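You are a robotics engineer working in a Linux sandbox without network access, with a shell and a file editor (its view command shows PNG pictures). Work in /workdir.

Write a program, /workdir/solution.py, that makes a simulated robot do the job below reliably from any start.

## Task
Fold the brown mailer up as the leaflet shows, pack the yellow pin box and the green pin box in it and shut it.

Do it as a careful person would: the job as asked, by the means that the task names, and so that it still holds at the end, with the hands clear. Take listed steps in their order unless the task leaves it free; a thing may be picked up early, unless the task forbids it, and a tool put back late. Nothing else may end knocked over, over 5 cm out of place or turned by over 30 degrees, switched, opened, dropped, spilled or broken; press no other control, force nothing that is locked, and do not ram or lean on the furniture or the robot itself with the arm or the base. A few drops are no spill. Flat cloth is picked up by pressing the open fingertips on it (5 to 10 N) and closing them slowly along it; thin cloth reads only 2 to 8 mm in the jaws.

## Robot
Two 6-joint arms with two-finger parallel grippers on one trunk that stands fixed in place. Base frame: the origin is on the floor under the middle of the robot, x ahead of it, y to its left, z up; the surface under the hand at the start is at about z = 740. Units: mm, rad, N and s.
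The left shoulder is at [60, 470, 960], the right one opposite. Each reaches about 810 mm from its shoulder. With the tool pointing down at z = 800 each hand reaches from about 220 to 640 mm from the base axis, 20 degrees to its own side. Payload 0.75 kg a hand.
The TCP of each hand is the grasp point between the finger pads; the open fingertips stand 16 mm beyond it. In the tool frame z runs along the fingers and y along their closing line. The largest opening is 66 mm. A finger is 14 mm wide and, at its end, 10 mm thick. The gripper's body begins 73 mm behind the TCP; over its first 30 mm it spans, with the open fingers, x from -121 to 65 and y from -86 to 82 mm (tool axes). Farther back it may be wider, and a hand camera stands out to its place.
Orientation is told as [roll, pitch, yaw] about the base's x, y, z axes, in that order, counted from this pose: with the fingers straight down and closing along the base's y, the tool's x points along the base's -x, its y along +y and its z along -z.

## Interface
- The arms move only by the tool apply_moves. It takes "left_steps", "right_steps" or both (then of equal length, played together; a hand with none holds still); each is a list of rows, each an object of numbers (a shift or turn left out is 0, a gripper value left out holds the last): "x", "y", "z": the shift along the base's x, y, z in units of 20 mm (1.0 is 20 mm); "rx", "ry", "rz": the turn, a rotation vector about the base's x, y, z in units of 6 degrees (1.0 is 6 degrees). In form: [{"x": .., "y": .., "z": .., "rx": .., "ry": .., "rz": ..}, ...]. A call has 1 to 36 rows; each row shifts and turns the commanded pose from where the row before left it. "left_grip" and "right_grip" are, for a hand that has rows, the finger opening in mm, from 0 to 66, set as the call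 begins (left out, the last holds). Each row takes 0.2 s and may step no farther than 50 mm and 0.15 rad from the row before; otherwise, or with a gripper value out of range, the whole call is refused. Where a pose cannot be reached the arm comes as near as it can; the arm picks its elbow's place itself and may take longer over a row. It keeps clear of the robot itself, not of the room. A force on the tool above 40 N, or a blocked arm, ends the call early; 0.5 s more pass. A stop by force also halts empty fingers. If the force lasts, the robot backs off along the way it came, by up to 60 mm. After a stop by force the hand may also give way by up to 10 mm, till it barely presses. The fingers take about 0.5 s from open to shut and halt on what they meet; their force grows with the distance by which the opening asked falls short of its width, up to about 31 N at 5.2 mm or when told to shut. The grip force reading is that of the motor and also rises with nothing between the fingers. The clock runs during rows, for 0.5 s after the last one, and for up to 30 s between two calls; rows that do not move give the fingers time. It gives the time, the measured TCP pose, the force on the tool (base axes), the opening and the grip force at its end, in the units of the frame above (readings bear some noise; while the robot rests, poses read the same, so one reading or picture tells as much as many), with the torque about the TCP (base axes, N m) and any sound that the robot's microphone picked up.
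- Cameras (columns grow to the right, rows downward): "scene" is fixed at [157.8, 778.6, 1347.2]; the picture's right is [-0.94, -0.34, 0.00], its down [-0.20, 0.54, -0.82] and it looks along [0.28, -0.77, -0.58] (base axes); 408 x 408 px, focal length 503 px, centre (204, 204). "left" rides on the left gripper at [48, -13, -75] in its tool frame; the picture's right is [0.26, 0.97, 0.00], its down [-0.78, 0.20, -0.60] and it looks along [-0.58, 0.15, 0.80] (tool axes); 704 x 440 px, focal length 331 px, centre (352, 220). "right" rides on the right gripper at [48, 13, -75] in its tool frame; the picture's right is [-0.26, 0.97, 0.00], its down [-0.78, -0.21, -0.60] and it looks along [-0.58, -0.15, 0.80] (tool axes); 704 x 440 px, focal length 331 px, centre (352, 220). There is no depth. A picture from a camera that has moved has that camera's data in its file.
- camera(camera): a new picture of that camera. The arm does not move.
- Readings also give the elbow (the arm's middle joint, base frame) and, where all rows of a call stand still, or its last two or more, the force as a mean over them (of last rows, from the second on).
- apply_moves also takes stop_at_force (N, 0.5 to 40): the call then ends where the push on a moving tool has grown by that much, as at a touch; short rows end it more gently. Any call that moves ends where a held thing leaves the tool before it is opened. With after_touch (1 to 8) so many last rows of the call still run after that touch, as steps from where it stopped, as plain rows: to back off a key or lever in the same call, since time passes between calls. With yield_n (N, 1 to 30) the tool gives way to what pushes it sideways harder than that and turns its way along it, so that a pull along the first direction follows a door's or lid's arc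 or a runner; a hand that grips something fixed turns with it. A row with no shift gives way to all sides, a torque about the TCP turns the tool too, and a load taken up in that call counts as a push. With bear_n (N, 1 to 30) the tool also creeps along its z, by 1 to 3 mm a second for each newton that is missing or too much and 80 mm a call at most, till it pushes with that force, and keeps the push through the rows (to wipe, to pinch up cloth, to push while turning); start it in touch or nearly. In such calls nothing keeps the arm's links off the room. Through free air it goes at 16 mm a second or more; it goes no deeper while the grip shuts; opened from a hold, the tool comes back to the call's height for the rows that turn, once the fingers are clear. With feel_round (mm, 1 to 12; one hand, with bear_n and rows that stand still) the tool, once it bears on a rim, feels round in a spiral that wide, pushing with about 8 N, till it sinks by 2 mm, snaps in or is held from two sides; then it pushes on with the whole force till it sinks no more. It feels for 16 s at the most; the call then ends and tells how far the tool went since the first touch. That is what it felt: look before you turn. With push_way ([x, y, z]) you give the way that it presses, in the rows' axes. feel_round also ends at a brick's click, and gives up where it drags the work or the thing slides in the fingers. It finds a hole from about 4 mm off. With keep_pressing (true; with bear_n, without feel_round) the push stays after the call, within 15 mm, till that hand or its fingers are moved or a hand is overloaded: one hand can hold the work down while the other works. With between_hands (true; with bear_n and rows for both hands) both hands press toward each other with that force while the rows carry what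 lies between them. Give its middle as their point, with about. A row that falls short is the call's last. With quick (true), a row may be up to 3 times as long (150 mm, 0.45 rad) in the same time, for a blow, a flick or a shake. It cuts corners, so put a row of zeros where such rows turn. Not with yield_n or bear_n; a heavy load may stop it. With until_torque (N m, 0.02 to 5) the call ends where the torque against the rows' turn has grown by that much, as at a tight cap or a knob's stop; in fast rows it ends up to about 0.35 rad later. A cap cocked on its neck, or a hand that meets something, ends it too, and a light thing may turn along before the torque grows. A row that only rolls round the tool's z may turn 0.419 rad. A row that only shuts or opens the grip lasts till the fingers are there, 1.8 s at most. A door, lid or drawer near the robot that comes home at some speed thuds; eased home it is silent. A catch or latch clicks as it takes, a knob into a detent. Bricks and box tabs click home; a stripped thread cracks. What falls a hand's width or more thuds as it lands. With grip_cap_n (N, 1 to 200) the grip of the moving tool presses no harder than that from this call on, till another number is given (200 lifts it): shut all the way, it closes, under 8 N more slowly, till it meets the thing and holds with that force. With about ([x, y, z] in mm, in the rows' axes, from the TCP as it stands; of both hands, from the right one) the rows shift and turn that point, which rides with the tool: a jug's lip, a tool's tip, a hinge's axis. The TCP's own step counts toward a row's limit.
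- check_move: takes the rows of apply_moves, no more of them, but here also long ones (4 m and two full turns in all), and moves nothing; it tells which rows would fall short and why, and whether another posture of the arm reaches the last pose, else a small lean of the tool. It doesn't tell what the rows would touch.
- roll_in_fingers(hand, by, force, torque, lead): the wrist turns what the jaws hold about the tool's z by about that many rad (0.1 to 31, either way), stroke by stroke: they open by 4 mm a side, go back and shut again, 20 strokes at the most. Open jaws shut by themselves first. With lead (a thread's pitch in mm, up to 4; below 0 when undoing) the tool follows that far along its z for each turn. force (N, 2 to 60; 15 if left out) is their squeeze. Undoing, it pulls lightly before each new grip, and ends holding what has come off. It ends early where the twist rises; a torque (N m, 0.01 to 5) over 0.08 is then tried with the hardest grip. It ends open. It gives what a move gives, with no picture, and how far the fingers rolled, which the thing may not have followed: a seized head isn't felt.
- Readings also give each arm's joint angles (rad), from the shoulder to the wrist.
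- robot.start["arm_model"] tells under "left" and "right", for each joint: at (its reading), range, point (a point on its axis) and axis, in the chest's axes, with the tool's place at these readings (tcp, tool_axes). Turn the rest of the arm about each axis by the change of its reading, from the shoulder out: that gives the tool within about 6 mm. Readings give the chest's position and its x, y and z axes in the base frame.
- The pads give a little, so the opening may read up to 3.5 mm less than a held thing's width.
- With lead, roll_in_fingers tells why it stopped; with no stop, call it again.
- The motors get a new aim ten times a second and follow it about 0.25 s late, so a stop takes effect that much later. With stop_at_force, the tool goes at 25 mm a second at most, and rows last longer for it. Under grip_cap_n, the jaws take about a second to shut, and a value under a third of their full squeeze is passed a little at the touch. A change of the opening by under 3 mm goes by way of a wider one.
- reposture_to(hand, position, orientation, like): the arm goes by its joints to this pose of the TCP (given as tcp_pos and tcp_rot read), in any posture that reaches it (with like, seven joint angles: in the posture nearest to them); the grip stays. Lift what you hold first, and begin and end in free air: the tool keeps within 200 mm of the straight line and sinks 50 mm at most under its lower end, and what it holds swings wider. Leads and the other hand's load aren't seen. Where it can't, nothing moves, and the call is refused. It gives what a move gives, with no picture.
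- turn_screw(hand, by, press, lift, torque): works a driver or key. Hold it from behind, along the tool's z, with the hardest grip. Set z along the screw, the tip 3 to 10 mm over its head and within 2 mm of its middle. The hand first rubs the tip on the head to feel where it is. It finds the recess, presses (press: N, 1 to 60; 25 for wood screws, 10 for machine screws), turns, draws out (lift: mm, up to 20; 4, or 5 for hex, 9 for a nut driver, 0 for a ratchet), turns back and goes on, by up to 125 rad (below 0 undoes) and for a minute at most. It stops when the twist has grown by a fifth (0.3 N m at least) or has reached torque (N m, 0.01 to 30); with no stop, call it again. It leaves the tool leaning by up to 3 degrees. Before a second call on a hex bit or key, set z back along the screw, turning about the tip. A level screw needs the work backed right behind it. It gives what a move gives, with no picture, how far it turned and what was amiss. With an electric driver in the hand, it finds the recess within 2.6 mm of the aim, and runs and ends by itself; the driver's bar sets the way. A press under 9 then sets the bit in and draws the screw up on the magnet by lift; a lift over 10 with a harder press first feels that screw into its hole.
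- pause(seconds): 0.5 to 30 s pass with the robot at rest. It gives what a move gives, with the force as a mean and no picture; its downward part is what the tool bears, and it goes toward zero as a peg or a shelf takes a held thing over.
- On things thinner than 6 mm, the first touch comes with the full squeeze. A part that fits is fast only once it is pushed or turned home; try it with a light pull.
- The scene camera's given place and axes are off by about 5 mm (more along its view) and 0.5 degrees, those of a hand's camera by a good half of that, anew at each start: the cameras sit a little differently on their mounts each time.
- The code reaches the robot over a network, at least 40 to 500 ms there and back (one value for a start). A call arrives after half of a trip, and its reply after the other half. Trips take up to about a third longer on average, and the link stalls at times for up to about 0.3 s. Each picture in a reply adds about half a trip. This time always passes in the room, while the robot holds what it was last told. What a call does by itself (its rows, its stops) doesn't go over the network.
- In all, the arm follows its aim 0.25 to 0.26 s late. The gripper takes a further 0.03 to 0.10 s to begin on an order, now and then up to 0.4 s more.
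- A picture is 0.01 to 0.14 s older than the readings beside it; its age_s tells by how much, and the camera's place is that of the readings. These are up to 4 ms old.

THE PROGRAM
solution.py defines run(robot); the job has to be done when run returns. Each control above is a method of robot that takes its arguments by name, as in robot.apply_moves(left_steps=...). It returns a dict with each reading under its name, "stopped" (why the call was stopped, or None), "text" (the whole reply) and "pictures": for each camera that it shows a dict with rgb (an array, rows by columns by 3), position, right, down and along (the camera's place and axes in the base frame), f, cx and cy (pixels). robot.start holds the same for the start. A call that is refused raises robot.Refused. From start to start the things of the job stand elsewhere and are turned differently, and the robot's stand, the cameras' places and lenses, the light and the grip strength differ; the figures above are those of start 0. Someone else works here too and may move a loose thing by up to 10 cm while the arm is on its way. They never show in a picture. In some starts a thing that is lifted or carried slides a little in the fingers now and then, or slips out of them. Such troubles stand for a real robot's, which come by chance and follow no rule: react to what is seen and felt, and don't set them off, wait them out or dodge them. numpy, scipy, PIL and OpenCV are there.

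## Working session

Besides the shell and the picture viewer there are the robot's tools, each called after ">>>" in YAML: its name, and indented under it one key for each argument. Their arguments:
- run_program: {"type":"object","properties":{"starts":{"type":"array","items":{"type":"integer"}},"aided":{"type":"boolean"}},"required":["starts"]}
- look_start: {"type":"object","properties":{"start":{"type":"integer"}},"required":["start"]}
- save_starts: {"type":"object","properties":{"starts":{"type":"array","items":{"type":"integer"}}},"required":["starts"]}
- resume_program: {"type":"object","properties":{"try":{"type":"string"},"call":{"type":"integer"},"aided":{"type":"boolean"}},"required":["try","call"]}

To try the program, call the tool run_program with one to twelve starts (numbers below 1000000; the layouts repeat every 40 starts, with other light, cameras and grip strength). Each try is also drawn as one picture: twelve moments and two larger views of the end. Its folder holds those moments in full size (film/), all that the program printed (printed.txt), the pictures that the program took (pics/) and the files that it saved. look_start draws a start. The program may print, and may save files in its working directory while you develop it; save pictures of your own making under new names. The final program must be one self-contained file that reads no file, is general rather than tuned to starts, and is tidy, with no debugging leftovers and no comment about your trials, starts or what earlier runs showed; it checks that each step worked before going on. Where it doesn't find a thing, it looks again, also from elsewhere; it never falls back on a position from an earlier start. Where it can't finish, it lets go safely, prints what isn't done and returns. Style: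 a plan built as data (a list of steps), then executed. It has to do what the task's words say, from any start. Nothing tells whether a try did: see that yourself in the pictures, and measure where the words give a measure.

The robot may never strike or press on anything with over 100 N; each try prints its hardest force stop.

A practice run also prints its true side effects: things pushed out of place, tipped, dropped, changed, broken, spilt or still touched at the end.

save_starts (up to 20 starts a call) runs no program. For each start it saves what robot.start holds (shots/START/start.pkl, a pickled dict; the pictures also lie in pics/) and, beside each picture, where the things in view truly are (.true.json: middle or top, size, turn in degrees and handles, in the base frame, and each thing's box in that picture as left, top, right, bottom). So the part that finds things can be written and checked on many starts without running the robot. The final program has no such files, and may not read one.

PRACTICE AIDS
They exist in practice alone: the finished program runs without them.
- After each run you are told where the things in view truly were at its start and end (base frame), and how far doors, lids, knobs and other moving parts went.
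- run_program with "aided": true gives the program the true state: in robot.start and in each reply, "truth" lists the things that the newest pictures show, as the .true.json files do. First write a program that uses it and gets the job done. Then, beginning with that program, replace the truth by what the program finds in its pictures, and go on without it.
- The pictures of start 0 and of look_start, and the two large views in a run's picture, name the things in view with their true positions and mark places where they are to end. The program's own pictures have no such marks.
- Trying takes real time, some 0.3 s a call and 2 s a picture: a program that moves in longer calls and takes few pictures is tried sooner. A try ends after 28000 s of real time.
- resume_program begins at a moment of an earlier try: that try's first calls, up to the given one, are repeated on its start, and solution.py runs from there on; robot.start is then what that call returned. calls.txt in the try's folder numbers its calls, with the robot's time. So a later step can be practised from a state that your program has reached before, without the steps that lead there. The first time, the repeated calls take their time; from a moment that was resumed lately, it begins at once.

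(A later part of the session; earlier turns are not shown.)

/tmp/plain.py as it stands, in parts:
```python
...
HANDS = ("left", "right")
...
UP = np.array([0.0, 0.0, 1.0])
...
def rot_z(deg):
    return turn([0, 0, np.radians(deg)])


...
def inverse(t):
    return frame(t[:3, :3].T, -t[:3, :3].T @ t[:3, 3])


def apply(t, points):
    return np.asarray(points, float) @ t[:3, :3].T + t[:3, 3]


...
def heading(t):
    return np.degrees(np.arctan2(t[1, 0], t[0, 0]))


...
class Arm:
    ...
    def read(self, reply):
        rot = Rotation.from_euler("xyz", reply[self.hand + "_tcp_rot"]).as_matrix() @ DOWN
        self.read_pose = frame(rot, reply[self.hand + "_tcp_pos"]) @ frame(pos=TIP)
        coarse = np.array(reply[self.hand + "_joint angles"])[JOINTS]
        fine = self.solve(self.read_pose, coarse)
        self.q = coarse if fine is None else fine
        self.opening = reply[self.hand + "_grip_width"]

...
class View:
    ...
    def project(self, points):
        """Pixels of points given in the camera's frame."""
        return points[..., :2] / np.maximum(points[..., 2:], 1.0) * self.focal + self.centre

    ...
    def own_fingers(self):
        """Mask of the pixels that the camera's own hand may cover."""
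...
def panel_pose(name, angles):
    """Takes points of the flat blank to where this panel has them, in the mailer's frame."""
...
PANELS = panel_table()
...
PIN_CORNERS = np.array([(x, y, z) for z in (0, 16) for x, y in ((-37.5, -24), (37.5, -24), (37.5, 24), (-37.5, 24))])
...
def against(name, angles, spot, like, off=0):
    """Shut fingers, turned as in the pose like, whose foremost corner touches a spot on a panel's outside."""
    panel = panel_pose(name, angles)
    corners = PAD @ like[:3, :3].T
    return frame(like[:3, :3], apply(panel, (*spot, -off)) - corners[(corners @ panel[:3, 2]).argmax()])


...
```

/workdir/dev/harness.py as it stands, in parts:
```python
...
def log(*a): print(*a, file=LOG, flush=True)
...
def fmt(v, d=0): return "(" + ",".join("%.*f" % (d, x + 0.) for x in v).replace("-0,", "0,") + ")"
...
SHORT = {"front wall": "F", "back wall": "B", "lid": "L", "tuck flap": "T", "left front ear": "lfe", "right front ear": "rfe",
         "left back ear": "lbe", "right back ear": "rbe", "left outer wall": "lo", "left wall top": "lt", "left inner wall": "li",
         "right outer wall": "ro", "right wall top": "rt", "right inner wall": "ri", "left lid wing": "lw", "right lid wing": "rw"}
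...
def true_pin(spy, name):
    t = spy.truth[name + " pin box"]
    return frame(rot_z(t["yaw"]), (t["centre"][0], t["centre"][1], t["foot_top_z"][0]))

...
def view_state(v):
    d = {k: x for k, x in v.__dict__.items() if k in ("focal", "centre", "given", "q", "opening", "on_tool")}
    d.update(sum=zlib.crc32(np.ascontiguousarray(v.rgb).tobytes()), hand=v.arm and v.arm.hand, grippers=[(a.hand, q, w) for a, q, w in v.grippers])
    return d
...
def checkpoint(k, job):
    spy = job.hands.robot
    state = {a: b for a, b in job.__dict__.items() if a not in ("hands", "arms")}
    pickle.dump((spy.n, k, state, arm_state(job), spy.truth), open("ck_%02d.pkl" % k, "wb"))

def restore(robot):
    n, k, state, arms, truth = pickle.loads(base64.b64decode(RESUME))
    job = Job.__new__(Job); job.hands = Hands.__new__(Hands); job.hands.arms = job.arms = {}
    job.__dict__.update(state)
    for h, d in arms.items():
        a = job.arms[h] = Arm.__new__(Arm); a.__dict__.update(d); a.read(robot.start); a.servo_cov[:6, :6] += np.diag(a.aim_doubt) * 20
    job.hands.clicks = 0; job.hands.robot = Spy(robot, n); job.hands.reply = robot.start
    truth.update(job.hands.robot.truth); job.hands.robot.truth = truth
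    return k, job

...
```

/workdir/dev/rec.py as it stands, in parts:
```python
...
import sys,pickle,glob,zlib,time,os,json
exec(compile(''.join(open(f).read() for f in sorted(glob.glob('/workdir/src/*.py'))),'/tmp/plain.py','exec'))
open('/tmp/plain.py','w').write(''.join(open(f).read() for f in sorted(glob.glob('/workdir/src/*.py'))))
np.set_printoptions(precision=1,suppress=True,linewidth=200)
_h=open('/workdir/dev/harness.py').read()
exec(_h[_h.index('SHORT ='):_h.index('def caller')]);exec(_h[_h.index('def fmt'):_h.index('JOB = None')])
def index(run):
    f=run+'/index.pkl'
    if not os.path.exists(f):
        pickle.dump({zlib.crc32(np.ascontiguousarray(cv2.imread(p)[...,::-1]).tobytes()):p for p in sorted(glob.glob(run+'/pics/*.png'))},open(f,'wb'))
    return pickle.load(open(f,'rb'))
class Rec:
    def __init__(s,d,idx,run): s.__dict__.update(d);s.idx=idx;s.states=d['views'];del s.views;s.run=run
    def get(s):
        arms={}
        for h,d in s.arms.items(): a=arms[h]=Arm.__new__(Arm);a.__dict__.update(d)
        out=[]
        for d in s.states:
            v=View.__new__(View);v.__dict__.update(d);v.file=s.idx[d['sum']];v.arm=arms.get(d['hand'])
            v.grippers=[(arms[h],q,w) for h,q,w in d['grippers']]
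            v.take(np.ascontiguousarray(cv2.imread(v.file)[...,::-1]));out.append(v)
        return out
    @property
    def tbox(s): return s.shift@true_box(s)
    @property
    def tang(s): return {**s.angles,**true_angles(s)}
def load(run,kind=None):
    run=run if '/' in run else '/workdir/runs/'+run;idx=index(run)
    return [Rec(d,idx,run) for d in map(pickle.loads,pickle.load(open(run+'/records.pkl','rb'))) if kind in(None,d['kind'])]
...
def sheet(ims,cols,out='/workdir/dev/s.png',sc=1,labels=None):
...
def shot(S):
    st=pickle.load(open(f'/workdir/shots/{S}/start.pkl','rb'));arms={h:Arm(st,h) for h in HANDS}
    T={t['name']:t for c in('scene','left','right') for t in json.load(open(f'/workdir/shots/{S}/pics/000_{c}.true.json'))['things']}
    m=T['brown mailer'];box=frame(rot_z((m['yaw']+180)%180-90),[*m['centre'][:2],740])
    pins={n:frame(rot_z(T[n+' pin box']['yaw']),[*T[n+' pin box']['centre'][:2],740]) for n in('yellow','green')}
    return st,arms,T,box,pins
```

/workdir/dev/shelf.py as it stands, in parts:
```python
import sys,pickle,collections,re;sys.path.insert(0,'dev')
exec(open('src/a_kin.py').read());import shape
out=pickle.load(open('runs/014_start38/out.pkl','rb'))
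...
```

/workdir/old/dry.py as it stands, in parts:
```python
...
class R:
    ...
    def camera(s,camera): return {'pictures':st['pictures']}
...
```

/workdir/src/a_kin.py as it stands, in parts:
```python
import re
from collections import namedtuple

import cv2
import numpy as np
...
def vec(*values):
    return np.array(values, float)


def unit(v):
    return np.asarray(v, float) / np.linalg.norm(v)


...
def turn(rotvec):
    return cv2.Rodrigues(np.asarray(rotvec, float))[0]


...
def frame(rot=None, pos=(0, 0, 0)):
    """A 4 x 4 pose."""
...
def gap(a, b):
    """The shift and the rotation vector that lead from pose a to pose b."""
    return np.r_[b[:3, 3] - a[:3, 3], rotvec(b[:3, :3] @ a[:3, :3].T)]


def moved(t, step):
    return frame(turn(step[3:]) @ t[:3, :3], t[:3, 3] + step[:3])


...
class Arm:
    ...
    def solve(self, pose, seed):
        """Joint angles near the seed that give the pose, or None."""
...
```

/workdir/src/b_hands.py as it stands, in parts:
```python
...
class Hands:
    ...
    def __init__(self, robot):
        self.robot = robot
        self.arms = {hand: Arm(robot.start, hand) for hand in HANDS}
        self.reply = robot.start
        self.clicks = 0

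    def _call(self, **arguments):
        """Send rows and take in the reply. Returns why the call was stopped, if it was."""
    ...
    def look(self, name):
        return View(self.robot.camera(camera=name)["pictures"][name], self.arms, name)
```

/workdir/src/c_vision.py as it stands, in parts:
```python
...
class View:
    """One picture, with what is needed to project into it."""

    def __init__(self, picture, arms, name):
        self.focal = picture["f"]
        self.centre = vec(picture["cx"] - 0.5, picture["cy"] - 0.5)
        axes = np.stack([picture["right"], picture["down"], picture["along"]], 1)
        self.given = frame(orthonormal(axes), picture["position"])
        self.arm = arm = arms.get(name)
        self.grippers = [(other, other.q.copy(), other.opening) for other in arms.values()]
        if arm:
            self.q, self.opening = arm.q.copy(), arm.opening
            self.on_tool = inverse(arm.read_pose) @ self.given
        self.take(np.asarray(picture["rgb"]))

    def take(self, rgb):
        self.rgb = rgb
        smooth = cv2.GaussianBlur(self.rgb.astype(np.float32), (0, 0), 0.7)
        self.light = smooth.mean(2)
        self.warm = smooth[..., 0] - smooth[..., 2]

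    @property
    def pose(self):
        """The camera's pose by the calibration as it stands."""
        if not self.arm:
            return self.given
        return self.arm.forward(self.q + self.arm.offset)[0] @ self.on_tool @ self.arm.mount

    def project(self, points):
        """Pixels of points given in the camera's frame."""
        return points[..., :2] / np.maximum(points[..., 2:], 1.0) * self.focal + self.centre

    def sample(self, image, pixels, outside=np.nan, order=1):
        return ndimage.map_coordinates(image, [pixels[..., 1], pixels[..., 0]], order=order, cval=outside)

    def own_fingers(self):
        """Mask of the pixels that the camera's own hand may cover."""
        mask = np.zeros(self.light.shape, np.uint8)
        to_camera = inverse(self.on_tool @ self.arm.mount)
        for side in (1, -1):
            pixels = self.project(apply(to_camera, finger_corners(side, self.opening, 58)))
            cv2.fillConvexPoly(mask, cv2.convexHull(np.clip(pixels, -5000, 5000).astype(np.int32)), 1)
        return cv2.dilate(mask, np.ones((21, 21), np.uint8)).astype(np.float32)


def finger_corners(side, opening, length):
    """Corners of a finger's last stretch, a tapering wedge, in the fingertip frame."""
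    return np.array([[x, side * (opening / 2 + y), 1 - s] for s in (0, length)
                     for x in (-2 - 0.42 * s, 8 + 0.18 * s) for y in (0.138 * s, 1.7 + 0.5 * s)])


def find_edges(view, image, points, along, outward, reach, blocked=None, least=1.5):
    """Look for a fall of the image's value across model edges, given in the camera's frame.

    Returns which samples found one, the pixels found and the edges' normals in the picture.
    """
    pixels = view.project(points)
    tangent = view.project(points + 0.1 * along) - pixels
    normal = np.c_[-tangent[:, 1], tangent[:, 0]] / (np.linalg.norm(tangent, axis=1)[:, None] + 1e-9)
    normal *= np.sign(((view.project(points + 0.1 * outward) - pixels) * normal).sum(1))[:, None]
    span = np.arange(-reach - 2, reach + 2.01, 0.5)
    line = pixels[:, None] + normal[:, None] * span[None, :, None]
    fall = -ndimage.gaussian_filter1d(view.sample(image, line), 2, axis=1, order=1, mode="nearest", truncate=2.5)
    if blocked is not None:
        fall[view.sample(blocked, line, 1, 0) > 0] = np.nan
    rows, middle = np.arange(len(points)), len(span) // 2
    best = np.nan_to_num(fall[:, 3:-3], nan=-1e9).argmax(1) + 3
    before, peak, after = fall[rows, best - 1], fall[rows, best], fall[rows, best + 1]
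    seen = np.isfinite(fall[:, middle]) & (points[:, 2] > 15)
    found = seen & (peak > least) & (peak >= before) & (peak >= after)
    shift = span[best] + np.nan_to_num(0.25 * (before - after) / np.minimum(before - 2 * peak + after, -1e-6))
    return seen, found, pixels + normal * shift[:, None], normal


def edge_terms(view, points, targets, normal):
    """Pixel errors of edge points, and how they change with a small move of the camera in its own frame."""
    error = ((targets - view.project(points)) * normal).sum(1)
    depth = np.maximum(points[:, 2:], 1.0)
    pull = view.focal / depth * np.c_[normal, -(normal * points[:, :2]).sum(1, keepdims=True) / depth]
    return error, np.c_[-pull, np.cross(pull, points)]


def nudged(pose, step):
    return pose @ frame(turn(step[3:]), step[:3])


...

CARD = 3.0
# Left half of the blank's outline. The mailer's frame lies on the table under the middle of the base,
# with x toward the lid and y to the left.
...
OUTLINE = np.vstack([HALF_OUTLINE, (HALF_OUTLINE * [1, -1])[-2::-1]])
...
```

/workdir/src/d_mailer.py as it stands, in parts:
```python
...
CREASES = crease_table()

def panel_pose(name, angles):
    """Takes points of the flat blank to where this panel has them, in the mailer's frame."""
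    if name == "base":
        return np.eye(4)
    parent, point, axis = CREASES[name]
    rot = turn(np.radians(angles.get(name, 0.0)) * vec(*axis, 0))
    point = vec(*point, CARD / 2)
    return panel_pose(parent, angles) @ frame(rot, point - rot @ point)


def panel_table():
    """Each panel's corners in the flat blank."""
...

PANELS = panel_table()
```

View /workdir/dev/s.png

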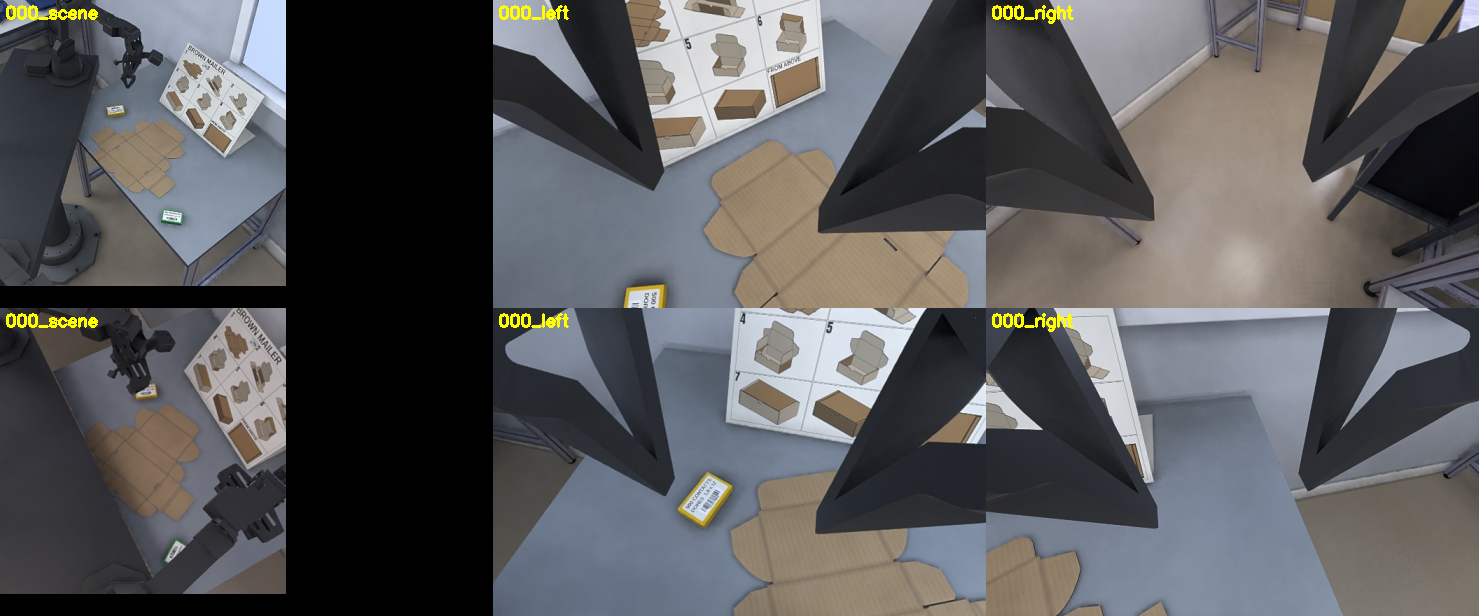

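```bash
cd /workdir && cat > /tmp/t.py <<'E'
exec(open('dev/rec.py').read())
np.set_printoptions(precision=3)
for run in('060_start38','060_start22','060_start5'):
  for hand in HANDS:
    out=[]
    for r in load(run,'mailer')[::7]:
        for v in r.get():
            if v.hand!=hand: continue
            s=cv2.GaussianBlur(v.rgb.astype(np.float32),(0,0),.7)+4
            U=np.dstack([np.log(s[...,0]/s[...,2]),np.log(s[...,1]/np.sqrt(s[...,0]*s[...,2]))])
            m=np.zeros(s.shape[:2],np.uint8);C=inverse(v.pose)@r.tbox
            for n,c in PANELS.items(): cv2.fillConvexPoly(m,v.project(apply(C@panel_pose(n,r.tang),np.c_[c,np.full(len(c),1.5)])).astype(np.int32),1)
            inn=(cv2.erode(m,np.ones((7,7),np.uint8))>0)&(v.own_fingers()==0);c=np.median(U[inn],0)
            wall=(m==0)&(U[...,0]>c[0]-.1)&(np.arange(440)[:,None]>250)&(abs(np.arange(704)-330)<150)
            out.append('%s sd%s'%(c,(np.percentile(U[inn],95,axis=0)-c))+(' wall%s'%(np.median(U[wall],0)-c) if hand=='left' else ''))
    print(run,hand,*out[:4],sep='\n   ')
R=load('060_start38','pin');ims=[];L=[]
for r in R[:8]:
    v=r.get()[0];im=v.rgb[...,::-1].copy();P=r.shift@true_pin(r,r.name);cv2.polylines(im,[v.project(apply(inverse(v.pose)@P,PIN_CORNERS[4:])).astype(np.int32)],True,(255,0,255));ims.append(im);L.append(r.n)
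sheet(ims,3,sc=.7,labels=L)
E
python /tmp/t.py
```

```text
060_start38
   left
   [0.326 0.016] sd[0.02  0.009] wall[0.016 0.033]
   [0.356 0.016] sd[0.027 0.012] wall[-0.008  0.035]
   [0.367 0.015] sd[0.09  0.011] wall[-0.027  0.034]
   [0.376 0.016] sd[0.1   0.011] wall[-0.033  0.034]
060_start38
   right
   [0.378 0.007] sd[0.02 0.01]
   [0.398 0.007] sd[0.027 0.011]
   [0.4   0.008] sd[0.038 0.01 ]
   [0.404 0.006] sd[0.074 0.011]
060_start22
   left
   [0.335 0.016] sd[0.021 0.008] wall[0.027 0.036]
   [0.373 0.016] sd[0.031 0.009] wall[-0.017  0.034]
   [0.373 0.015] sd[0.09  0.011] wall[-0.012  0.036]
   [0.379 0.015] sd[0.067 0.012] wall[-0.02   0.036]
060_start22
   right
   [0.406 0.002] sd[0.021 0.008]
   [ 0.437 -0.001] sd[0.046 0.01 ]
   [0.449 0.004] sd[0.046 0.012]
   [0.455 0.001] sd[0.095 0.013]
060_start5
   left
   [0.255 0.024] sd[0.02  0.008] wall[-0.022  0.031]
   [0.268 0.024] sd[0.028 0.008] wall[-0.034  0.032]
   [0.282 0.024] sd[0.031 0.009] wall[-0.047  0.032]
   [0.28  0.024] sd[0.041 0.009] wall[-0.046  0.032]
060_start5
   right
   [0.301 0.026] sd[0.02  0.009]
   [0.324 0.027] sd[0.042 0.01 ]
   [0.336 0.025] sd[0.037 0.011]
   [0.327 0.024] sd[0.067 0.01 ]
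```

View /workdir/dev/s.png

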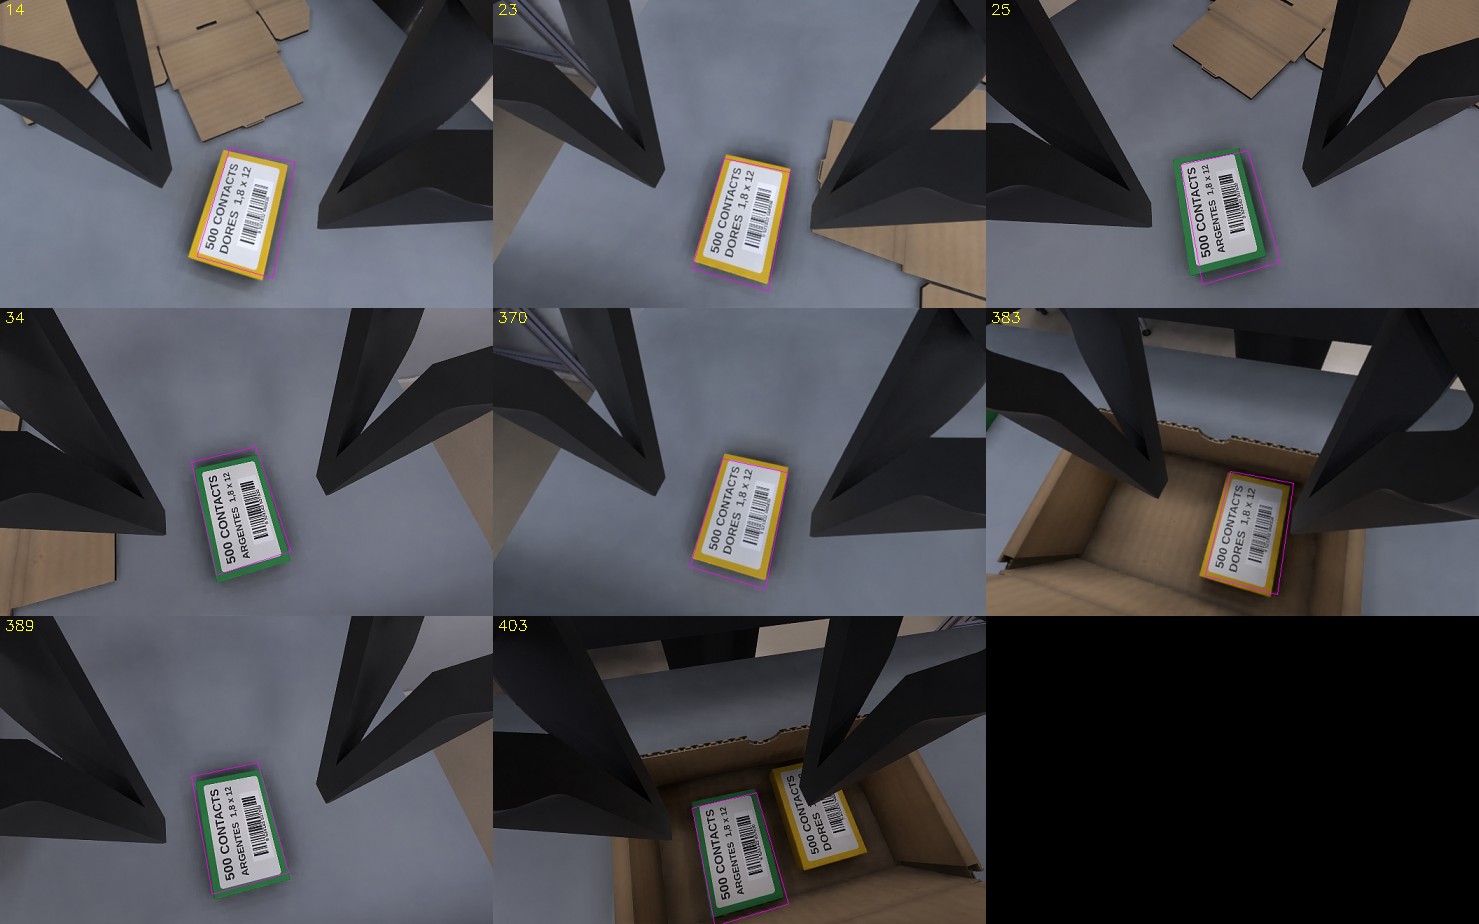

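```bash
cd /workdir && python - <<'E'
s=open('src/c_vision.py').read()
s=s.replace('''    def __init__(self, picture, arms, name):
''','''    def __init__(self, picture, arms, name, casts):
        self.name, self.casts = name, casts
''').replace('''        self.grippers = [(other, other.q.copy(), other.opening) for other in arms.values()]
''','').replace('''        self.rgb = rgb
        smooth = cv2.GaussianBlur(self.rgb.astype(np.float32), (0, 0), 0.7)
        self.light = smooth.mean(2)
        self.warm = smooth[..., 0] - smooth[..., 2]
''','''        self.rgb = rgb
        red, green, blue = cv2.split(cv2.GaussianBlur(rgb.astype(np.float32), (0, 0), 0.7) + 4)
        self.light, self.warm = (red + green + blue) / 3 - 4, red - blue
        self.tint = np.dstack([np.log(red / blue), np.log(green / np.sqrt(red * blue))])

    def shows(self, colour):
        """For each pixel, from -1 to 1, whether it has this colour. Tints count from the card's in this camera."""
        warm, green = cv2.split(self.tint - self.casts[self.name])
        signs = {"card": ((warm + 0.2) / 0.2, (0.022 - cv2.blur(green, (3, 3))) / 0.012),
                 "yellow": ((green - 0.14) / 0.06, (warm - 0.2) / 0.15),
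                 "green": ((green - 0.14) / 0.06, (-0.2 - warm) / 0.15)}[colour]
        return np.clip(np.minimum(np.minimum(*signs), (self.light - 22) / 8), -1, 1).astype(np.float32)

    def read_off(self, image, points, outside=0.0):
        """An image's values where these points of the base frame appear."""
        return self.sample(image, self.project(apply(inverse(self.pose), points)), outside)
''').replace('''        to_camera = inverse(self.on_tool @ self.arm.mount)
        for side in (1, -1):
            pixels = self.project(apply(to_camera, finger_corners(side, self.opening, 58)))
''','''        for side in (1, -1) if self.arm else ():
            corners = apply(inverse(self.on_tool @ self.arm.mount), finger_corners(side, self.opening, 58))
            pixels = self.project(corners)
''')
open('src/c_vision.py','w').write(s)
s=open('src/b_hands.py').read()
s=s.replace('''        self.clicks = 0
''','''        self.clicks = 0
        self.casts = {}     # the card's tint in each camera
''').replace('self.arms, name)','self.arms, name, self.casts)')
open('src/b_hands.py','w').write(s)
s=open('src/d_mailer.py').read()
s=s.replace('''def panel_pose(name, angles):
    """Takes points of the flat blank to where this panel has them, in the mailer's frame."""
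    if name == "base":
        return np.eye(4)
    parent, point, axis = CREASES[name]
    rot = turn(np.radians(angles.get(name, 0.0)) * vec(*axis, 0))
    point = vec(*point, CARD / 2)
    return panel_pose(parent, angles) @ frame(rot, point - rot @ point)
''','''@lru_cache(maxsize=4096)
def hinge(name, angle):
    _, point, axis = CREASES[name]
    rot, point = turn(np.radians(angle) * vec(*axis, 0)), vec(*point, CARD / 2)
    return frame(rot, point - rot @ point)


def panel_pose(name, angles):
    """Takes points of the flat blank to where this panel has them, in the mailer's frame."""
    if name == "base":
        return np.eye(4)
    return panel_pose(CREASES[name][0], angles) @ hinge(name, angles.get(name, 0.0))


def lineage(name):
    """The creases between a panel and the base."""
    return [] if name == "base" else [name] + lineage(CREASES[name][0])
''')
s=s.replace('''PANELS = panel_table()
''','''def slab(corners, height):
    return np.array([(x, y, z) for z in (0, height) for x, y in corners], float)


def rim_samples(corners):
    """Points along a panel's edges on both faces, each with its edge's direction and a direction out of the card."""
    samples = []
    for a, b in zip(corners, np.roll(corners, -1, 0)):
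        length, along = np.linalg.norm(b - a), unit(b - a)
        out = vec(along[1], -along[0]) * np.sign((a - corners.mean(0)) @ (along[1], -along[0]))
        samples += [[(*(a + along * s), z), (*along, 0), (*out, np.sign(z - 1))]
                    for s in np.arange(2.5, length - 2, 4) for z in (0, CARD)]
    return np.array(samples)


PANELS = panel_table()
SLABS = {name: slab(corners, CARD) for name, corners in PANELS.items()}
RIMS = {name: rim_samples(corners) for name, corners in PANELS.items()}
''')
open('src/d_mailer.py','w').write(s)
s=open('src/a_kin.py').read()
s=s.replace("from collections import namedtuple\n","from collections import namedtuple\nfrom functools import lru_cache\n")
open('src/a_kin.py','w').write(s)
s=open('dev/harness.py').read()
s=s.replace(', grippers=[(a.hand, q, w) for a, q, w in v.grippers])',', name=v.name, casts=dict(v.casts))')
s=s.replace('state = {a: b for a, b in job.__dict__.items() if a not in ("hands", "arms")}','state = {a: b for a, b in job.__dict__.items() if a not in ("hands", "arms")}; state["casts"] = job.hands.casts')
s=s.replace('job.hands.clicks = 0;','job.hands.clicks = 0; job.hands.casts = job.casts;')
open('dev/harness.py','w').write(s)
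s=open('dev/rec.py').read()
s=s.replace("            v.grippers=[(arms[h],q,w) for h,q,w in d['grippers']]\n","            v.name=d.get('name',d['hand']);v.casts=d.get('casts') or CASTS.setdefault(s.run,{})\n").replace("class Rec:","CASTS={}\nclass Rec:")
open('dev/rec.py','w').write(s)
E
cat > src/e_sight.py <<'E'


# ------------------------------------------------------------------ fitting models to pictures

def slid(pose, x, y, degrees):
    """A pose shifted over the table and turned on the spot."""
    return moved(pose, vec(x, y, 0, 0, 0, np.radians(degrees)))


def climb(score, pose, steps, lever):
    """Shift and turn a pose for as long as its score rises; lever is the radius at which a turn counts as a step."""
    best = score(pose)
    for step in steps:
        moves = np.vstack([np.eye(3), -np.eye(3)]) * step * vec(1, 1, np.degrees(1 / lever))
        for _ in range(12):
            tries = [slid(pose, *move) for move in moves]
            scores = [score(candidate) for candidate in tries]
            if max(scores) <= best:
                break
            best, pose = max(scores), tries[np.argmax(scores)]
    return pose


class Canvas:
    """A picture's evidence for a colour, at a reduced size, to hold outlines against."""

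    def __init__(self, view, colour, shrink):
        self.view, self.shrink, self.to_camera = view, shrink, inverse(view.pose)
        self.blocked = view.own_fingers()
        self.shown = view.shows(colour)
        self.evidence = cv2.resize(self.shown * (1 - self.blocked), None, fx=1 / shrink, fy=1 / shrink,
                                   interpolation=cv2.INTER_AREA)

    def cover(self, solids, holes=()):
        """Mask of the pixels that these convex solids cover, each given by its corners in the base frame."""
        mask = np.zeros(self.evidence.shape, np.uint8)
        for value, group in ((1, solids), (0, holes)):
            for corners in group:
                pixels = (self.view.project(apply(self.to_camera, corners)) + 0.5) / self.shrink - 0.5
                hull = cv2.convexHull(np.clip(pixels * 16, -80000, 80000).astype(np.int32))
                cv2.fillConvexPoly(mask, hull, value, shift=4)
        return mask

    def score(self, solids, holes=()):
        return float((self.evidence * self.cover(solids, holes)).sum())


def mailer_solids(box, angles):
    return [apply(box @ panel_pose(name, angles), corners) for name, corners in SLABS.items()]


def search_mailer(views, box, angles, unsure):
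    """The pose, and the angles within their ranges, at which the model covers most card."""
    canvases = [Canvas(view, "card", 3) for view in views]

    def score(pose, folds):
        solids = mailer_solids(pose, folds)
        return sum(canvas.score(solids) for canvas in canvases)

    likely = dict(angles)
    for steps in ((24, 12, 6), (6, 3), (3, 1.5)):
        box = climb(lambda pose: score(pose, angles), box, steps, 130)
        for name, (least, most) in unsure.items():
            angles = max(({**angles, name: angle} for angle in np.linspace(least, most, int(most - least) // 4 + 2)),
                         key=lambda folds: score(box, folds) - 0.25 * abs(folds[name] - likely[name]))
    return box, angles


def outline_of(canvas, box, angles):
    """The rim samples that lie on the mailer's outline in a picture: their panels, and their numbers there."""
    cover = canvas.cover(mailer_solids(box, angles))
    chosen = {}
    for name, rim in RIMS.items():
        pose = canvas.to_camera @ box @ panel_pose(name, angles)
        points, along, out = apply(pose, rim[:, 0]), rim[:, 1] @ pose[:3, :3].T, rim[:, 2] @ pose[:3, :3].T
        pixels, normal = edge_normals(canvas.view, points, along, out)
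        free = [canvas.view.sample(cover, pixels + normal * beyond, 1, 0) == 0 for beyond in (1.6, 4)]
        chosen[name] = rim[free[0] & free[1]]
    return chosen


def refine_mailer(views, box, angles, unsure):
    """Draw the model's outline onto the card's edges. Returns pose, angles and the share of the outline that agrees."""
    names = list(CREASES)
    spread = np.r_[30, 30, 0.3, np.radians([12 if name in unsure else 3 for name in names]),
                   np.tile([1.5, 1.5, 1.5, 0.005, 0.005, 0.005], len(views))]
    canvases = [Canvas(view, "card", 1) for view in views]
    cameras = [view.pose for view in views]
    start, x = (box, angles), np.zeros(len(spread))
    for reach in (12, 8, 6, 4, 3):
        lhs, rhs, agreeing, total = np.diag(spread ** -2), -x / spread ** 2, 0, 1
        for k, canvas in enumerate(canvases):
            part = slice(3 + len(names) + 6 * k, 9 + len(names) + 6 * k)
            canvas.to_camera = inverse(nudged(cameras[k], x[part]))
            chosen = outline_of(canvas, box, angles)
            poses = {name: canvas.to_camera @ box @ panel_pose(name, angles) for name in PANELS}
            owner = np.concatenate([[name] * len(rim) for name, rim in chosen.items()])
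            points = np.vstack([apply(poses[name], rim[:, 0]) for name, rim in chosen.items()])
            along, out = (np.vstack([rim[:, j] @ poses[name][:3, :3].T for name, rim in chosen.items()]) for j in (1, 2))
            seen, found, targets, normal = find_edges(canvas.view, canvas.shown, points, along, out, reach,
                                                      canvas.blocked, 0.1)
            owner, points = owner[found], points[found]
            error, by_camera = edge_terms(canvas.view, points, targets[found], normal[found])
            pull = -by_camera[:, :3]
            jac = np.zeros((len(points), len(x)))
            jac[:, part], jac[:, :2] = by_camera, pull @ canvas.to_camera[:3, :2]
            jac[:, 2] = np.cross(points - poses["base"][:3, 3], pull) @ poses["base"][:3, 2]
            for j, (name, (_, point, axis)) in enumerate(CREASES.items()):
                carried = np.isin(owner, [panel for panel in PANELS if name in lineage(panel)])
                moment = np.cross(points - apply(poses[name], (*point, CARD / 2)), pull)
                jac[:, 3 + j] = carried * (moment @ (poses[name][:3, :2] @ axis))
            weight = 0.15 / (1 + (error / (reach / 3)) ** 2)
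            lhs, rhs = lhs + jac.T @ (jac * weight[:, None]), rhs + jac.T @ (weight * error)
            agreeing, total = agreeing + (abs(error) < 2).sum(), total + seen.sum()
        x += np.linalg.solve(lhs, rhs)
        box = slid(start[0], x[0], x[1], np.degrees(x[2]))
        angles = {name: start[1][name] + np.degrees(change) for name, change in zip(names, x[3:])}
    return box, angles, agreeing / total


def fit_mailer(views, box, angles, unsure):
    return refine_mailer(views, *search_mailer(views, box, angles, unsure), unsure)


def learn_casts(views, box):
    """Note the card's tint in each camera, from pictures of the flat blank."""
    points = apply(box, [(x, y, CARD) for x in range(-90, 230, 5) for y in range(-65, 66, 5)])
    for name in {view.name for view in views}:
        seen = np.vstack([np.c_[[view.read_off(image, points) for image in (*cv2.split(view.tint), view.light)]].T
                          for view in views if view.name == name])
        seen = seen[seen[:, 2] > 70]
        if len(seen) > 100:
            views[0].casts[name] = np.median(seen[:, :2], 0)


PIN_COLOURS = {"yellow": 0, "green": 1}
PIN_CORNERS = np.array([(x, y, z) for z in (0, 16) for x, y in ((-37.5, -24), (37.5, -24), (37.5, 24), (-37.5, 24))])
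E
python - <<'E'
s=open('/workdir/src/c_vision.py').read()
s=s.replace('''def find_edges(view,''','''def edge_normals(view, points, along, outward):
    """Pixels of edge points given in the camera's frame, and the edges' outward normals in the picture."""
    pixels = view.project(points)
    tangent = view.project(points + 0.1 * along) - pixels
    normal = np.c_[-tangent[:, 1], tangent[:, 0]] / (np.linalg.norm(tangent, axis=1)[:, None] + 1e-9)
    return pixels, normal * np.sign(((view.project(points + 0.1 * outward) - pixels) * normal).sum(1))[:, None]


def find_edges(view,''').replace('''    pixels = view.project(points)
    tangent = view.project(points + 0.1 * along) - pixels
    normal = np.c_[-tangent[:, 1], tangent[:, 0]] / (np.linalg.norm(tangent, axis=1)[:, None] + 1e-9)
    normal *= np.sign(((view.project(points + 0.1 * outward) - pixels) * normal).sum(1))[:, None]
    span''','''    pixels, normal = edge_normals(view, points, along, outward)
    span''')
open('/workdir/src/c_vision.py','w').write(s)
E
cat > dev/evalm.py <<'E'
# evalm.py RUN... : refit all mailer records, starting from what the program believed
exec(open('dev/rec.py').read())
for run in [a for a in sys.argv[1:] if a[0]!='-']:
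    for r in load(run,'survey')[:1]: learn_casts(r.get(),r.box)
    E=[]
    for r in load(run,'mailer'):
        V=r.get();t=time.time();b,a,q=fit_mailer(V,r.box,r.angles,r.unsure);t=time.time()-t
        e=gap(r.tbox,b);e0=gap(r.tbox,r.box);ta=r.tang;E.append([*e[:2],np.degrees(e[5]),q,t])
        bad=' '.join('%s%s:%.0f/%.0f'%('' if 'brown mailer '+k in r.fresh else '?',SHORT[k],a[k],ta[k]) for k in ta if abs(a[k]-ta[k])>(3.5 if k.endswith(('t wall','k wall')) else 7))
        if bad or abs(e[:2]).max()>4 or abs(e[5])>.04 or q<.7 or '-a' in sys.argv: print(r.n,len(V),'from',fmt([*e0[:2],np.degrees(e0[5])]),'to',fmt(E[-1][:3],1),'q%.2f'%q,bad)
    E=np.array(E);print(run,'mean',E.mean(0).round(2),'sd',E.std(0).round(2))
E
python dev/evalm.py 060_start38 060_start5 060_start22
```

```text
87 1 from (11,-3,3) to (1.0,-0.9,-1.1) q0.95 ?rw:0/-8
133 2 from (6,2,3) to (0.6,-0.5,-1.0) q0.94 lw:-3/-17
216 1 from (-2,2,-2) to (1.4,-2.4,-0.8) q0.91 lw:-12/-1
361 2 from (-18,24,2) to (0.6,-2.5,-1.0) q0.98 rt:80/90 ri:99/89
368 2 from (0,2,1) to (-1.3,-1.1,-1.0) q0.96 lt:79/86 li:100/93
060_start38 mean [ 0.6 -1.8 -1.1  0.9  0.2] sd [0.9 1.2 0.2 0.  0.1]
91 2 from (13,4,7) to (-0.3,0.1,-0.2) q0.95 lw:-5/-14
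239 2 from (-7,21,-5) to (-0.2,-1.5,-0.0) q0.91 lfe:-69/-78
264 2 from (-8,18,-4) to (-0.7,-2.6,-0.1) q0.89 lfe:-60/-80
060_start5 mean [ 0.  -0.5 -0.1  0.9  0.2] sd [0.9 1.3 0.3 0.  0.1]
211 2 from (0,1,0) to (-1.2,-1.4,-0.6) q0.96 lfe:85/92
263 2 from (1,0,-0) to (-1.6,-1.0,-0.7) q0.98 ro:83/90
295 2 from (-3,5,-2) to (-0.3,-0.1,-0.4) q0.98 rt:79/92 ri:100/88
382 2 from (0,-4,-0) to (-2.0,-0.9,-0.4) q0.97 rw:90/100
060_start22 mean [-0.9 -0.6 -0.5  0.9  0.2] sd [1.  0.8 0.3 0.  0.1]
```

```bash
cd /workdir && python - <<'E'
s=open('src/e_sight.py').read()
s=s[:s.index('def learn_casts')]
s=s.replace('''    spread = np.r_[30, 30, 0.3, np.radians([12 if name in unsure else 3 for name in names]),
''','''    spread = np.r_[30, 30, 0.3, np.radians([np.clip(np.ptp(unsure.get(name, (0, 12))) / 4, 1, 12) for name in names]),
''')
s+='''# ------------------------------------------------------------------ finding things on the table

def table_grid(height, step):
    x, y = np.mgrid[60:760:step, -700:700:step]
    return np.dstack([x, y, np.full(x.shape, height)]).astype(float)


def tints_at(view, points):
    """The tints that a picture has at these points, without those that the dark robot hides."""
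    seen = np.stack([view.read_off(image, points) for image in (*cv2.split(view.tint), view.light)], -1)
    return seen[seen[..., 2] > 65][:, :2]


def guess_cast(view):
    """The card's tint in a camera, from that of the table, which is the coldest thing in front of the robot."""
    tints = tints_at(view, table_grid(TABLE, 10)[18:54, 25:115])
    if len(tints) < 50:
        tints = view.tint.reshape(-1, 2)
    return np.median(tints[tints[:, 0] <= np.percentile(tints[:, 0], 35)], 0) + (0.5, 0.04)


def learn_casts(views, box):
    """Note the card's tint in each camera, from pictures of the flat blank."""
    points = apply(box, [(x, y, CARD) for x in range(-90, 230, 5) for y in range(-65, 66, 5)])
    for view in views:
        tints = np.vstack([tints_at(other, points) for other in views if other.name == view.name])
        if len(tints) > 200:
            view.casts[view.name] = np.median(tints, 0)


def spot_blank(views):
    """The flat blank's pose, by laying its outline over the pictures as seen from above; None if it fits nowhere."""
    step, half = 5, 60
    grid = table_grid(TABLE + CARD, step)
    evidence = np.zeros(grid.shape[:2], np.float32)
    for view in views:
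        if view.name not in view.casts:
            view.casts[view.name] = guess_cast(view)
        evidence += view.read_off(view.shows("card") * (view.light > 55) * (1 - view.own_fingers()), grid)
    best, pose = 0.3, None
    for angle in range(-180, 180, 4):
        inside = np.zeros((2 * half + 1,) * 2, np.uint8)
        cv2.fillPoly(inside, [np.round((OUTLINE @ rot_z(angle)[:2, :2].T)[:, ::-1] / step + half).astype(np.int32)], 1)
        template = 2.0 * inside - cv2.dilate(inside, np.ones((11, 11), np.uint8))
        scores = cv2.filter2D(np.clip(evidence, -1, 1), -1, template / abs(template).sum(),
                              borderType=cv2.BORDER_CONSTANT)
        if scores.max() > best:
            best, pose = scores.max(), frame(rot_z(angle), grid.reshape(-1, 3)[scores.argmax()] - CARD * UP)
    return pose


PIN_COLOURS = ("yellow", "green")
PIN_CORNERS = slab([(-37.5, -24), (37.5, -24), (37.5, 24), (-37.5, 24)], 16)
PIN_LABEL = PIN_CORNERS[4:] * vec(0.9, 0.83, 1)


def spot_pin(views, name, floor):
    """A pin box's pose, from the picture that shows most of its coloured rim; None if none shows enough."""
    best, found = 120, None
    for view in views:
        canvas, camera = Canvas(view, name, 1), view.pose

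        def score(pose):
            return canvas.score([apply(pose, PIN_CORNERS)], [apply(pose, PIN_LABEL)])

        blobs = cv2.dilate((canvas.evidence > 0).astype(np.uint8), np.ones((9, 9), np.uint8))
        _, _, stats, middles = cv2.connectedComponentsWithStats(blobs)
        for k in 1 + np.argsort(-stats[1:, cv2.CC_STAT_AREA])[:3]:
            ray = camera[:3, :3] @ vec(*(middles[k] - view.centre) / view.focal, 1)
            depth = (floor + 12 - camera[2, 3]) / min(ray[2], -0.01)
            x, y, _ = camera[:3, 3] + depth * ray
            if not (120 < x < 700 and abs(y) < 700 and stats[k, cv2.CC_STAT_AREA] > 150):
                continue
            starts = [frame(rot_z(angle), (x, y, floor)) for angle in range(0, 180, 30)]
            pose = max((climb(score, start, (12, 6, 3), 30) for start in starts), key=score)
            pose = climb(score, pose, (1.5, 0.7), 30)
            area = score(pose) * (depth / view.focal) ** 2
            if area > best:
                best, found = area, pose
    return found
'''
open('src/e_sight.py','w').write(s)
s=open('src/c_vision.py').read()
s=s.replace("CARD = 3.0\n","TABLE, CARD = 740.0, 3.0        # the table's height and the card's thickness\n")
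open('src/c_vision.py','w').write(s)
E
cat > /tmp/t.py <<'E'
exec(open('dev/rec.py').read().replace("exec(compile(''.join(open(f).read() for f in sorted(glob.glob('/workdir/src/*.py')))","exec(compile(''.join(open(f).read() for f in sorted(glob.glob('/workdir/src/*.py'))).replace('    return pose\\n\\n\\nPIN_C','    return pose,best\\n\\n\\nPIN_C').replace('    return found\\n','    return found,best\\n')"))
for S in range(40):
    st,arms,T,box,pins=shot(S);casts={};V=[View(st['pictures'][c],arms,c,casts) for c in('scene','left','right')]
    t=time.time();b,q=spot_blank(V);t=time.time()-t
    if b is None: print(S,'NONE');continue
    e=gap(box,b);c0=dict(casts);learn_casts(V,b)
    s='%d %s q%.2f cast %s |'%(S,fmt([*e[:2],np.degrees(e[5])]),q,fmt([casts[k][0]-c0[k][0] for k in casts],2))
    for n in pins:
        for v in V:
            p,a=spot_pin([v],n,740)
            s+=' -' if p is None else ' %s%s:%.0f'%(v.name[0],fmt([*gap(pins[n],p)[:2],(heading(p)-heading(pins[n])+90)%180-90]),a)
        s+=' |'
    print(s)
E
time python /tmp/t.py
```

```text
0 (0,9,-1) q0.84 cast (0.01,-0.00,0.01) | s(-3,6,-2):911 l(0,-13,1):984 - | s(0,8,-5):953 - r(-26,13,85):137 |
1 (8,-5,2) q0.75 cast (0.00,-0.01,-0.01) | s(4,-4,1):534 l(-3,9,-5):685 - | s(8,-8,1):1085 - r(-2,-9,-5):1356 |
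2 (12,3,1) q0.83 cast (0.01,0.01,0.01) | s(14,2,-1):989 l(-1,8,-2):796 r(6,-12,-4):1144 | s(17,1,-1):893 - r(-19,-11,-3):1310 |
3 (10,11,-2) q0.88 cast (0.01,0.00,-0.00) | s(2,4,1):451 l(31,24,-5):1097 - | s(-4,-8,89):410 - r(27,-8,0):239 |
4 (-4,0,2) q0.84 cast (-0.03,-0.01,-0.04) | - l(13,4,0):1003 - | s(-10,5,-2):956 - r(13,0,2):1436 |
5 (12,5,2) q0.79 cast (0.01,0.01,0.02) | - l(12,4,2):1188 - | s(11,4,0):146 - - |
6 (-6,14,0) q0.89 cast (0.01,0.02,0.02) | s(-4,9,-2):561 l(9,19,-0):575 - | s(-10,17,-6):910 - r(8,-6,1):1669 |
7 (8,-11,0) q0.84 cast (-0.01,-0.02,-0.01) | s(10,-9,1):592 l(8,34,-1):1334 - | - - r(-19,9,-1):652 |
8 (-11,-15,0) q0.86 cast (-0.00,0.00,-0.01) | s(-8,-9,0):661 l(-13,-18,-1):934 - | - - r(10,-29,3):1407 |
9 (1,-5,1) q0.77 cast (0.00,0.00,-0.01) | - l(-6,-10,4):1096 - | - - r(-21,5,-1):1296 |
10 (8,11,2) q0.68 cast (-0.04,-0.03,-0.03) | s(13,17,-1):776 l(7,22,-0):1356 - | s(8,7,1):1452 - r(11,16,2):875 |
11 (3,-5,2) q0.78 cast (0.01,0.01,0.01) | s(8,-1,-1):1107 - - | s(9,-8,1):1254 - r(-21,14,4):1021 |
12 (2,-8,-2) q0.85 cast (0.01,0.01,0.01) | s(4,-10,-3):296 l(-1,5,-1):1178 - | s(-1,-11,-1):1311 - r(-33,-19,-6):703 |
13 (12,8,1) q0.74 cast (0.01,0.01,0.00) | - l(7,-3,4):1168 - | s(18,15,-0):179 - r(25,4,1):1201 |
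14 (-6,-6,1) q0.79 cast (-0.01,-0.01,0.00) | s(-8,-7,-2):197 l(10,10,1):512 - | s(-10,-8,2):931 - - |
15 (11,12,2) q0.62 cast (0.01,0.01,0.02) | s(8,10,1):303 l(15,0,2):980 - | s(10,16,-2):647 - r(12,6,2):1428 |
16 (0,-6,2) q0.79 cast (-0.00,0.00,0.00) | - l(-1,-2,-3):884 - | s(5,7,0):713 - r(2,-18,-1):1183 |
17 (0,0,0) q0.82 cast (0.01,0.01,0.01) | s(4,-5,-0):718 l(3,-4,-2):964 - | - l(-24,6,-6):328 r(-24,5,-5):950 |
18 (5,-5,0) q0.84 cast (0.00,0.00,-0.00) | s(8,-6,-1):930 l(19,-15,-1):991 - | - - r(-7,17,-2):1097 |
19 (1,7,1) q0.77 cast (-0.03,-0.03,-0.03) | s(-4,3,3):716 l(18,-25,-2):1083 - | - - r(13,10,2):1312 |
20 (1,-3,-1) q0.75 cast (-0.03,-0.03,-0.02) | s(4,5,-6):180 l(-7,-20,-0):789 - | s(1,1,1):787 - r(1,26,-2):916 |
21 (5,6,0) q0.83 cast (-0.01,-0.00,0.00) | - l(18,0,1):867 - | s(3,7,2):983 - r(-5,4,0):747 |
22 (5,6,0) q0.47 cast (-0.04,-0.03,-0.03) | s(6,-2,-1):617 l(12,21,3):212 - | s(11,-8,0):959 - r(-13,36,0):766 |
23 (-12,8,1) q0.85 cast (0.00,0.00,-0.00) | s(-8,7,-1):1026 l(-14,-8,1):707 - | s(-16,13,-4):562 - r(0,17,2):1257 |
24 (-2,-3,1) q0.79 cast (0.01,0.01,0.02) | s(-2,-7,1):630 l(-8,-22,-0):552 - | - - - |
25 (-9,7,0) q0.85 cast (-0.01,-0.02,-0.01) | s(-4,14,-2):577 l(-9,1,-0):931 - | s(-5,8,-0):1399 - r(12,-14,2):1283 |
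26 (3,-12,-1) q0.52 cast (-0.00,-0.01,-0.02) | - l(-6,-1,5):872 - | s(-3,-32,-1):727 - r(17,-5,2):999 |
27 (2,-2,2) q0.78 cast (-0.01,-0.03,-0.01) | s(-5,-1,-0):293 l(41,7,-3):946 - | s(2,4,1):839 - r(10,-7,-1):566 |
28 (-1,-7,-2) q0.86 cast (0.01,0.00,0.01) | s(-4,-8,1):824 l(23,-5,-3):1152 - | s(-2,-14,-6):969 - r(20,-15,4):1287 |
29 (-2,7,2) q0.90 cast (0.00,0.01,0.01) | s(0,4,-2):949 l(5,18,-2):1280 - | s(2,0,3):1172 - r(7,6,2):1173 |
30 (5,6,-1) q0.79 cast (0.01,0.01,0.01) | - l(24,26,-1):1047 - | s(5,-19,-2):668 - r(5,5,-1):1424 |
31 (1,-10,-1) q0.64 cast (0.01,0.00,0.02) | s(0,-14,-1):527 l(-3,-3,-1):740 - | s(-1,-7,-3):858 - r(4,-9,-1):684 |
32 (-1,13,1) q0.88 cast (-0.01,-0.01,-0.01) | s(4,23,-4):831 l(11,-8,-4):822 - | s(-1,9,-0):1334 - r(-14,17,-3):1113 |
33 (-1,-1,-2) q0.78 cast (-0.03,-0.03,-0.01) | s(1,-3,0):1217 l(-17,-25,-4):446 - | - - r(-7,-3,1):1151 |
34 (0,-2,2) q0.84 cast (0.00,0.00,-0.01) | s(2,-13,3):487 l(50,23,-9):1445 - | s(2,-2,0):1072 - r(30,3,4):1372 |
35 (7,-9,-1) q0.89 cast (-0.01,-0.01,-0.02) | s(4,-8,2):855 l(-38,-43,0):538 - | s(6,-17,-3):1074 - r(5,-11,-3):951 |
36 (8,1,1) q0.54 cast (-0.03,-0.01,-0.01) | s(7,-3,-1):603 - - | s(6,-3,0):889 - r(2,37,1):852 |
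37 (0,5,3) q0.88 cast (-0.00,0.01,-0.00) | s(-4,11,8):173 - - | s(-1,7,-1):914 - r(9,1,0):718 |
38 (-8,-3,2) q0.81 cast (0.01,0.01,0.02) | s(-5,-4,0):872 l(-24,13,-0):885 - | s(-10,-14,-0):964 - r(12,14,90):260 |
39 (-10,11,-1) q0.78 cast (-0.00,0.00,-0.01) | - l(-11,2,3):1010 - | s(-9,9,-0):1244 - r(12,-16,-1):1371 |
real	1m15.891s
user	1m15.623s
sys	0m0.504s
```

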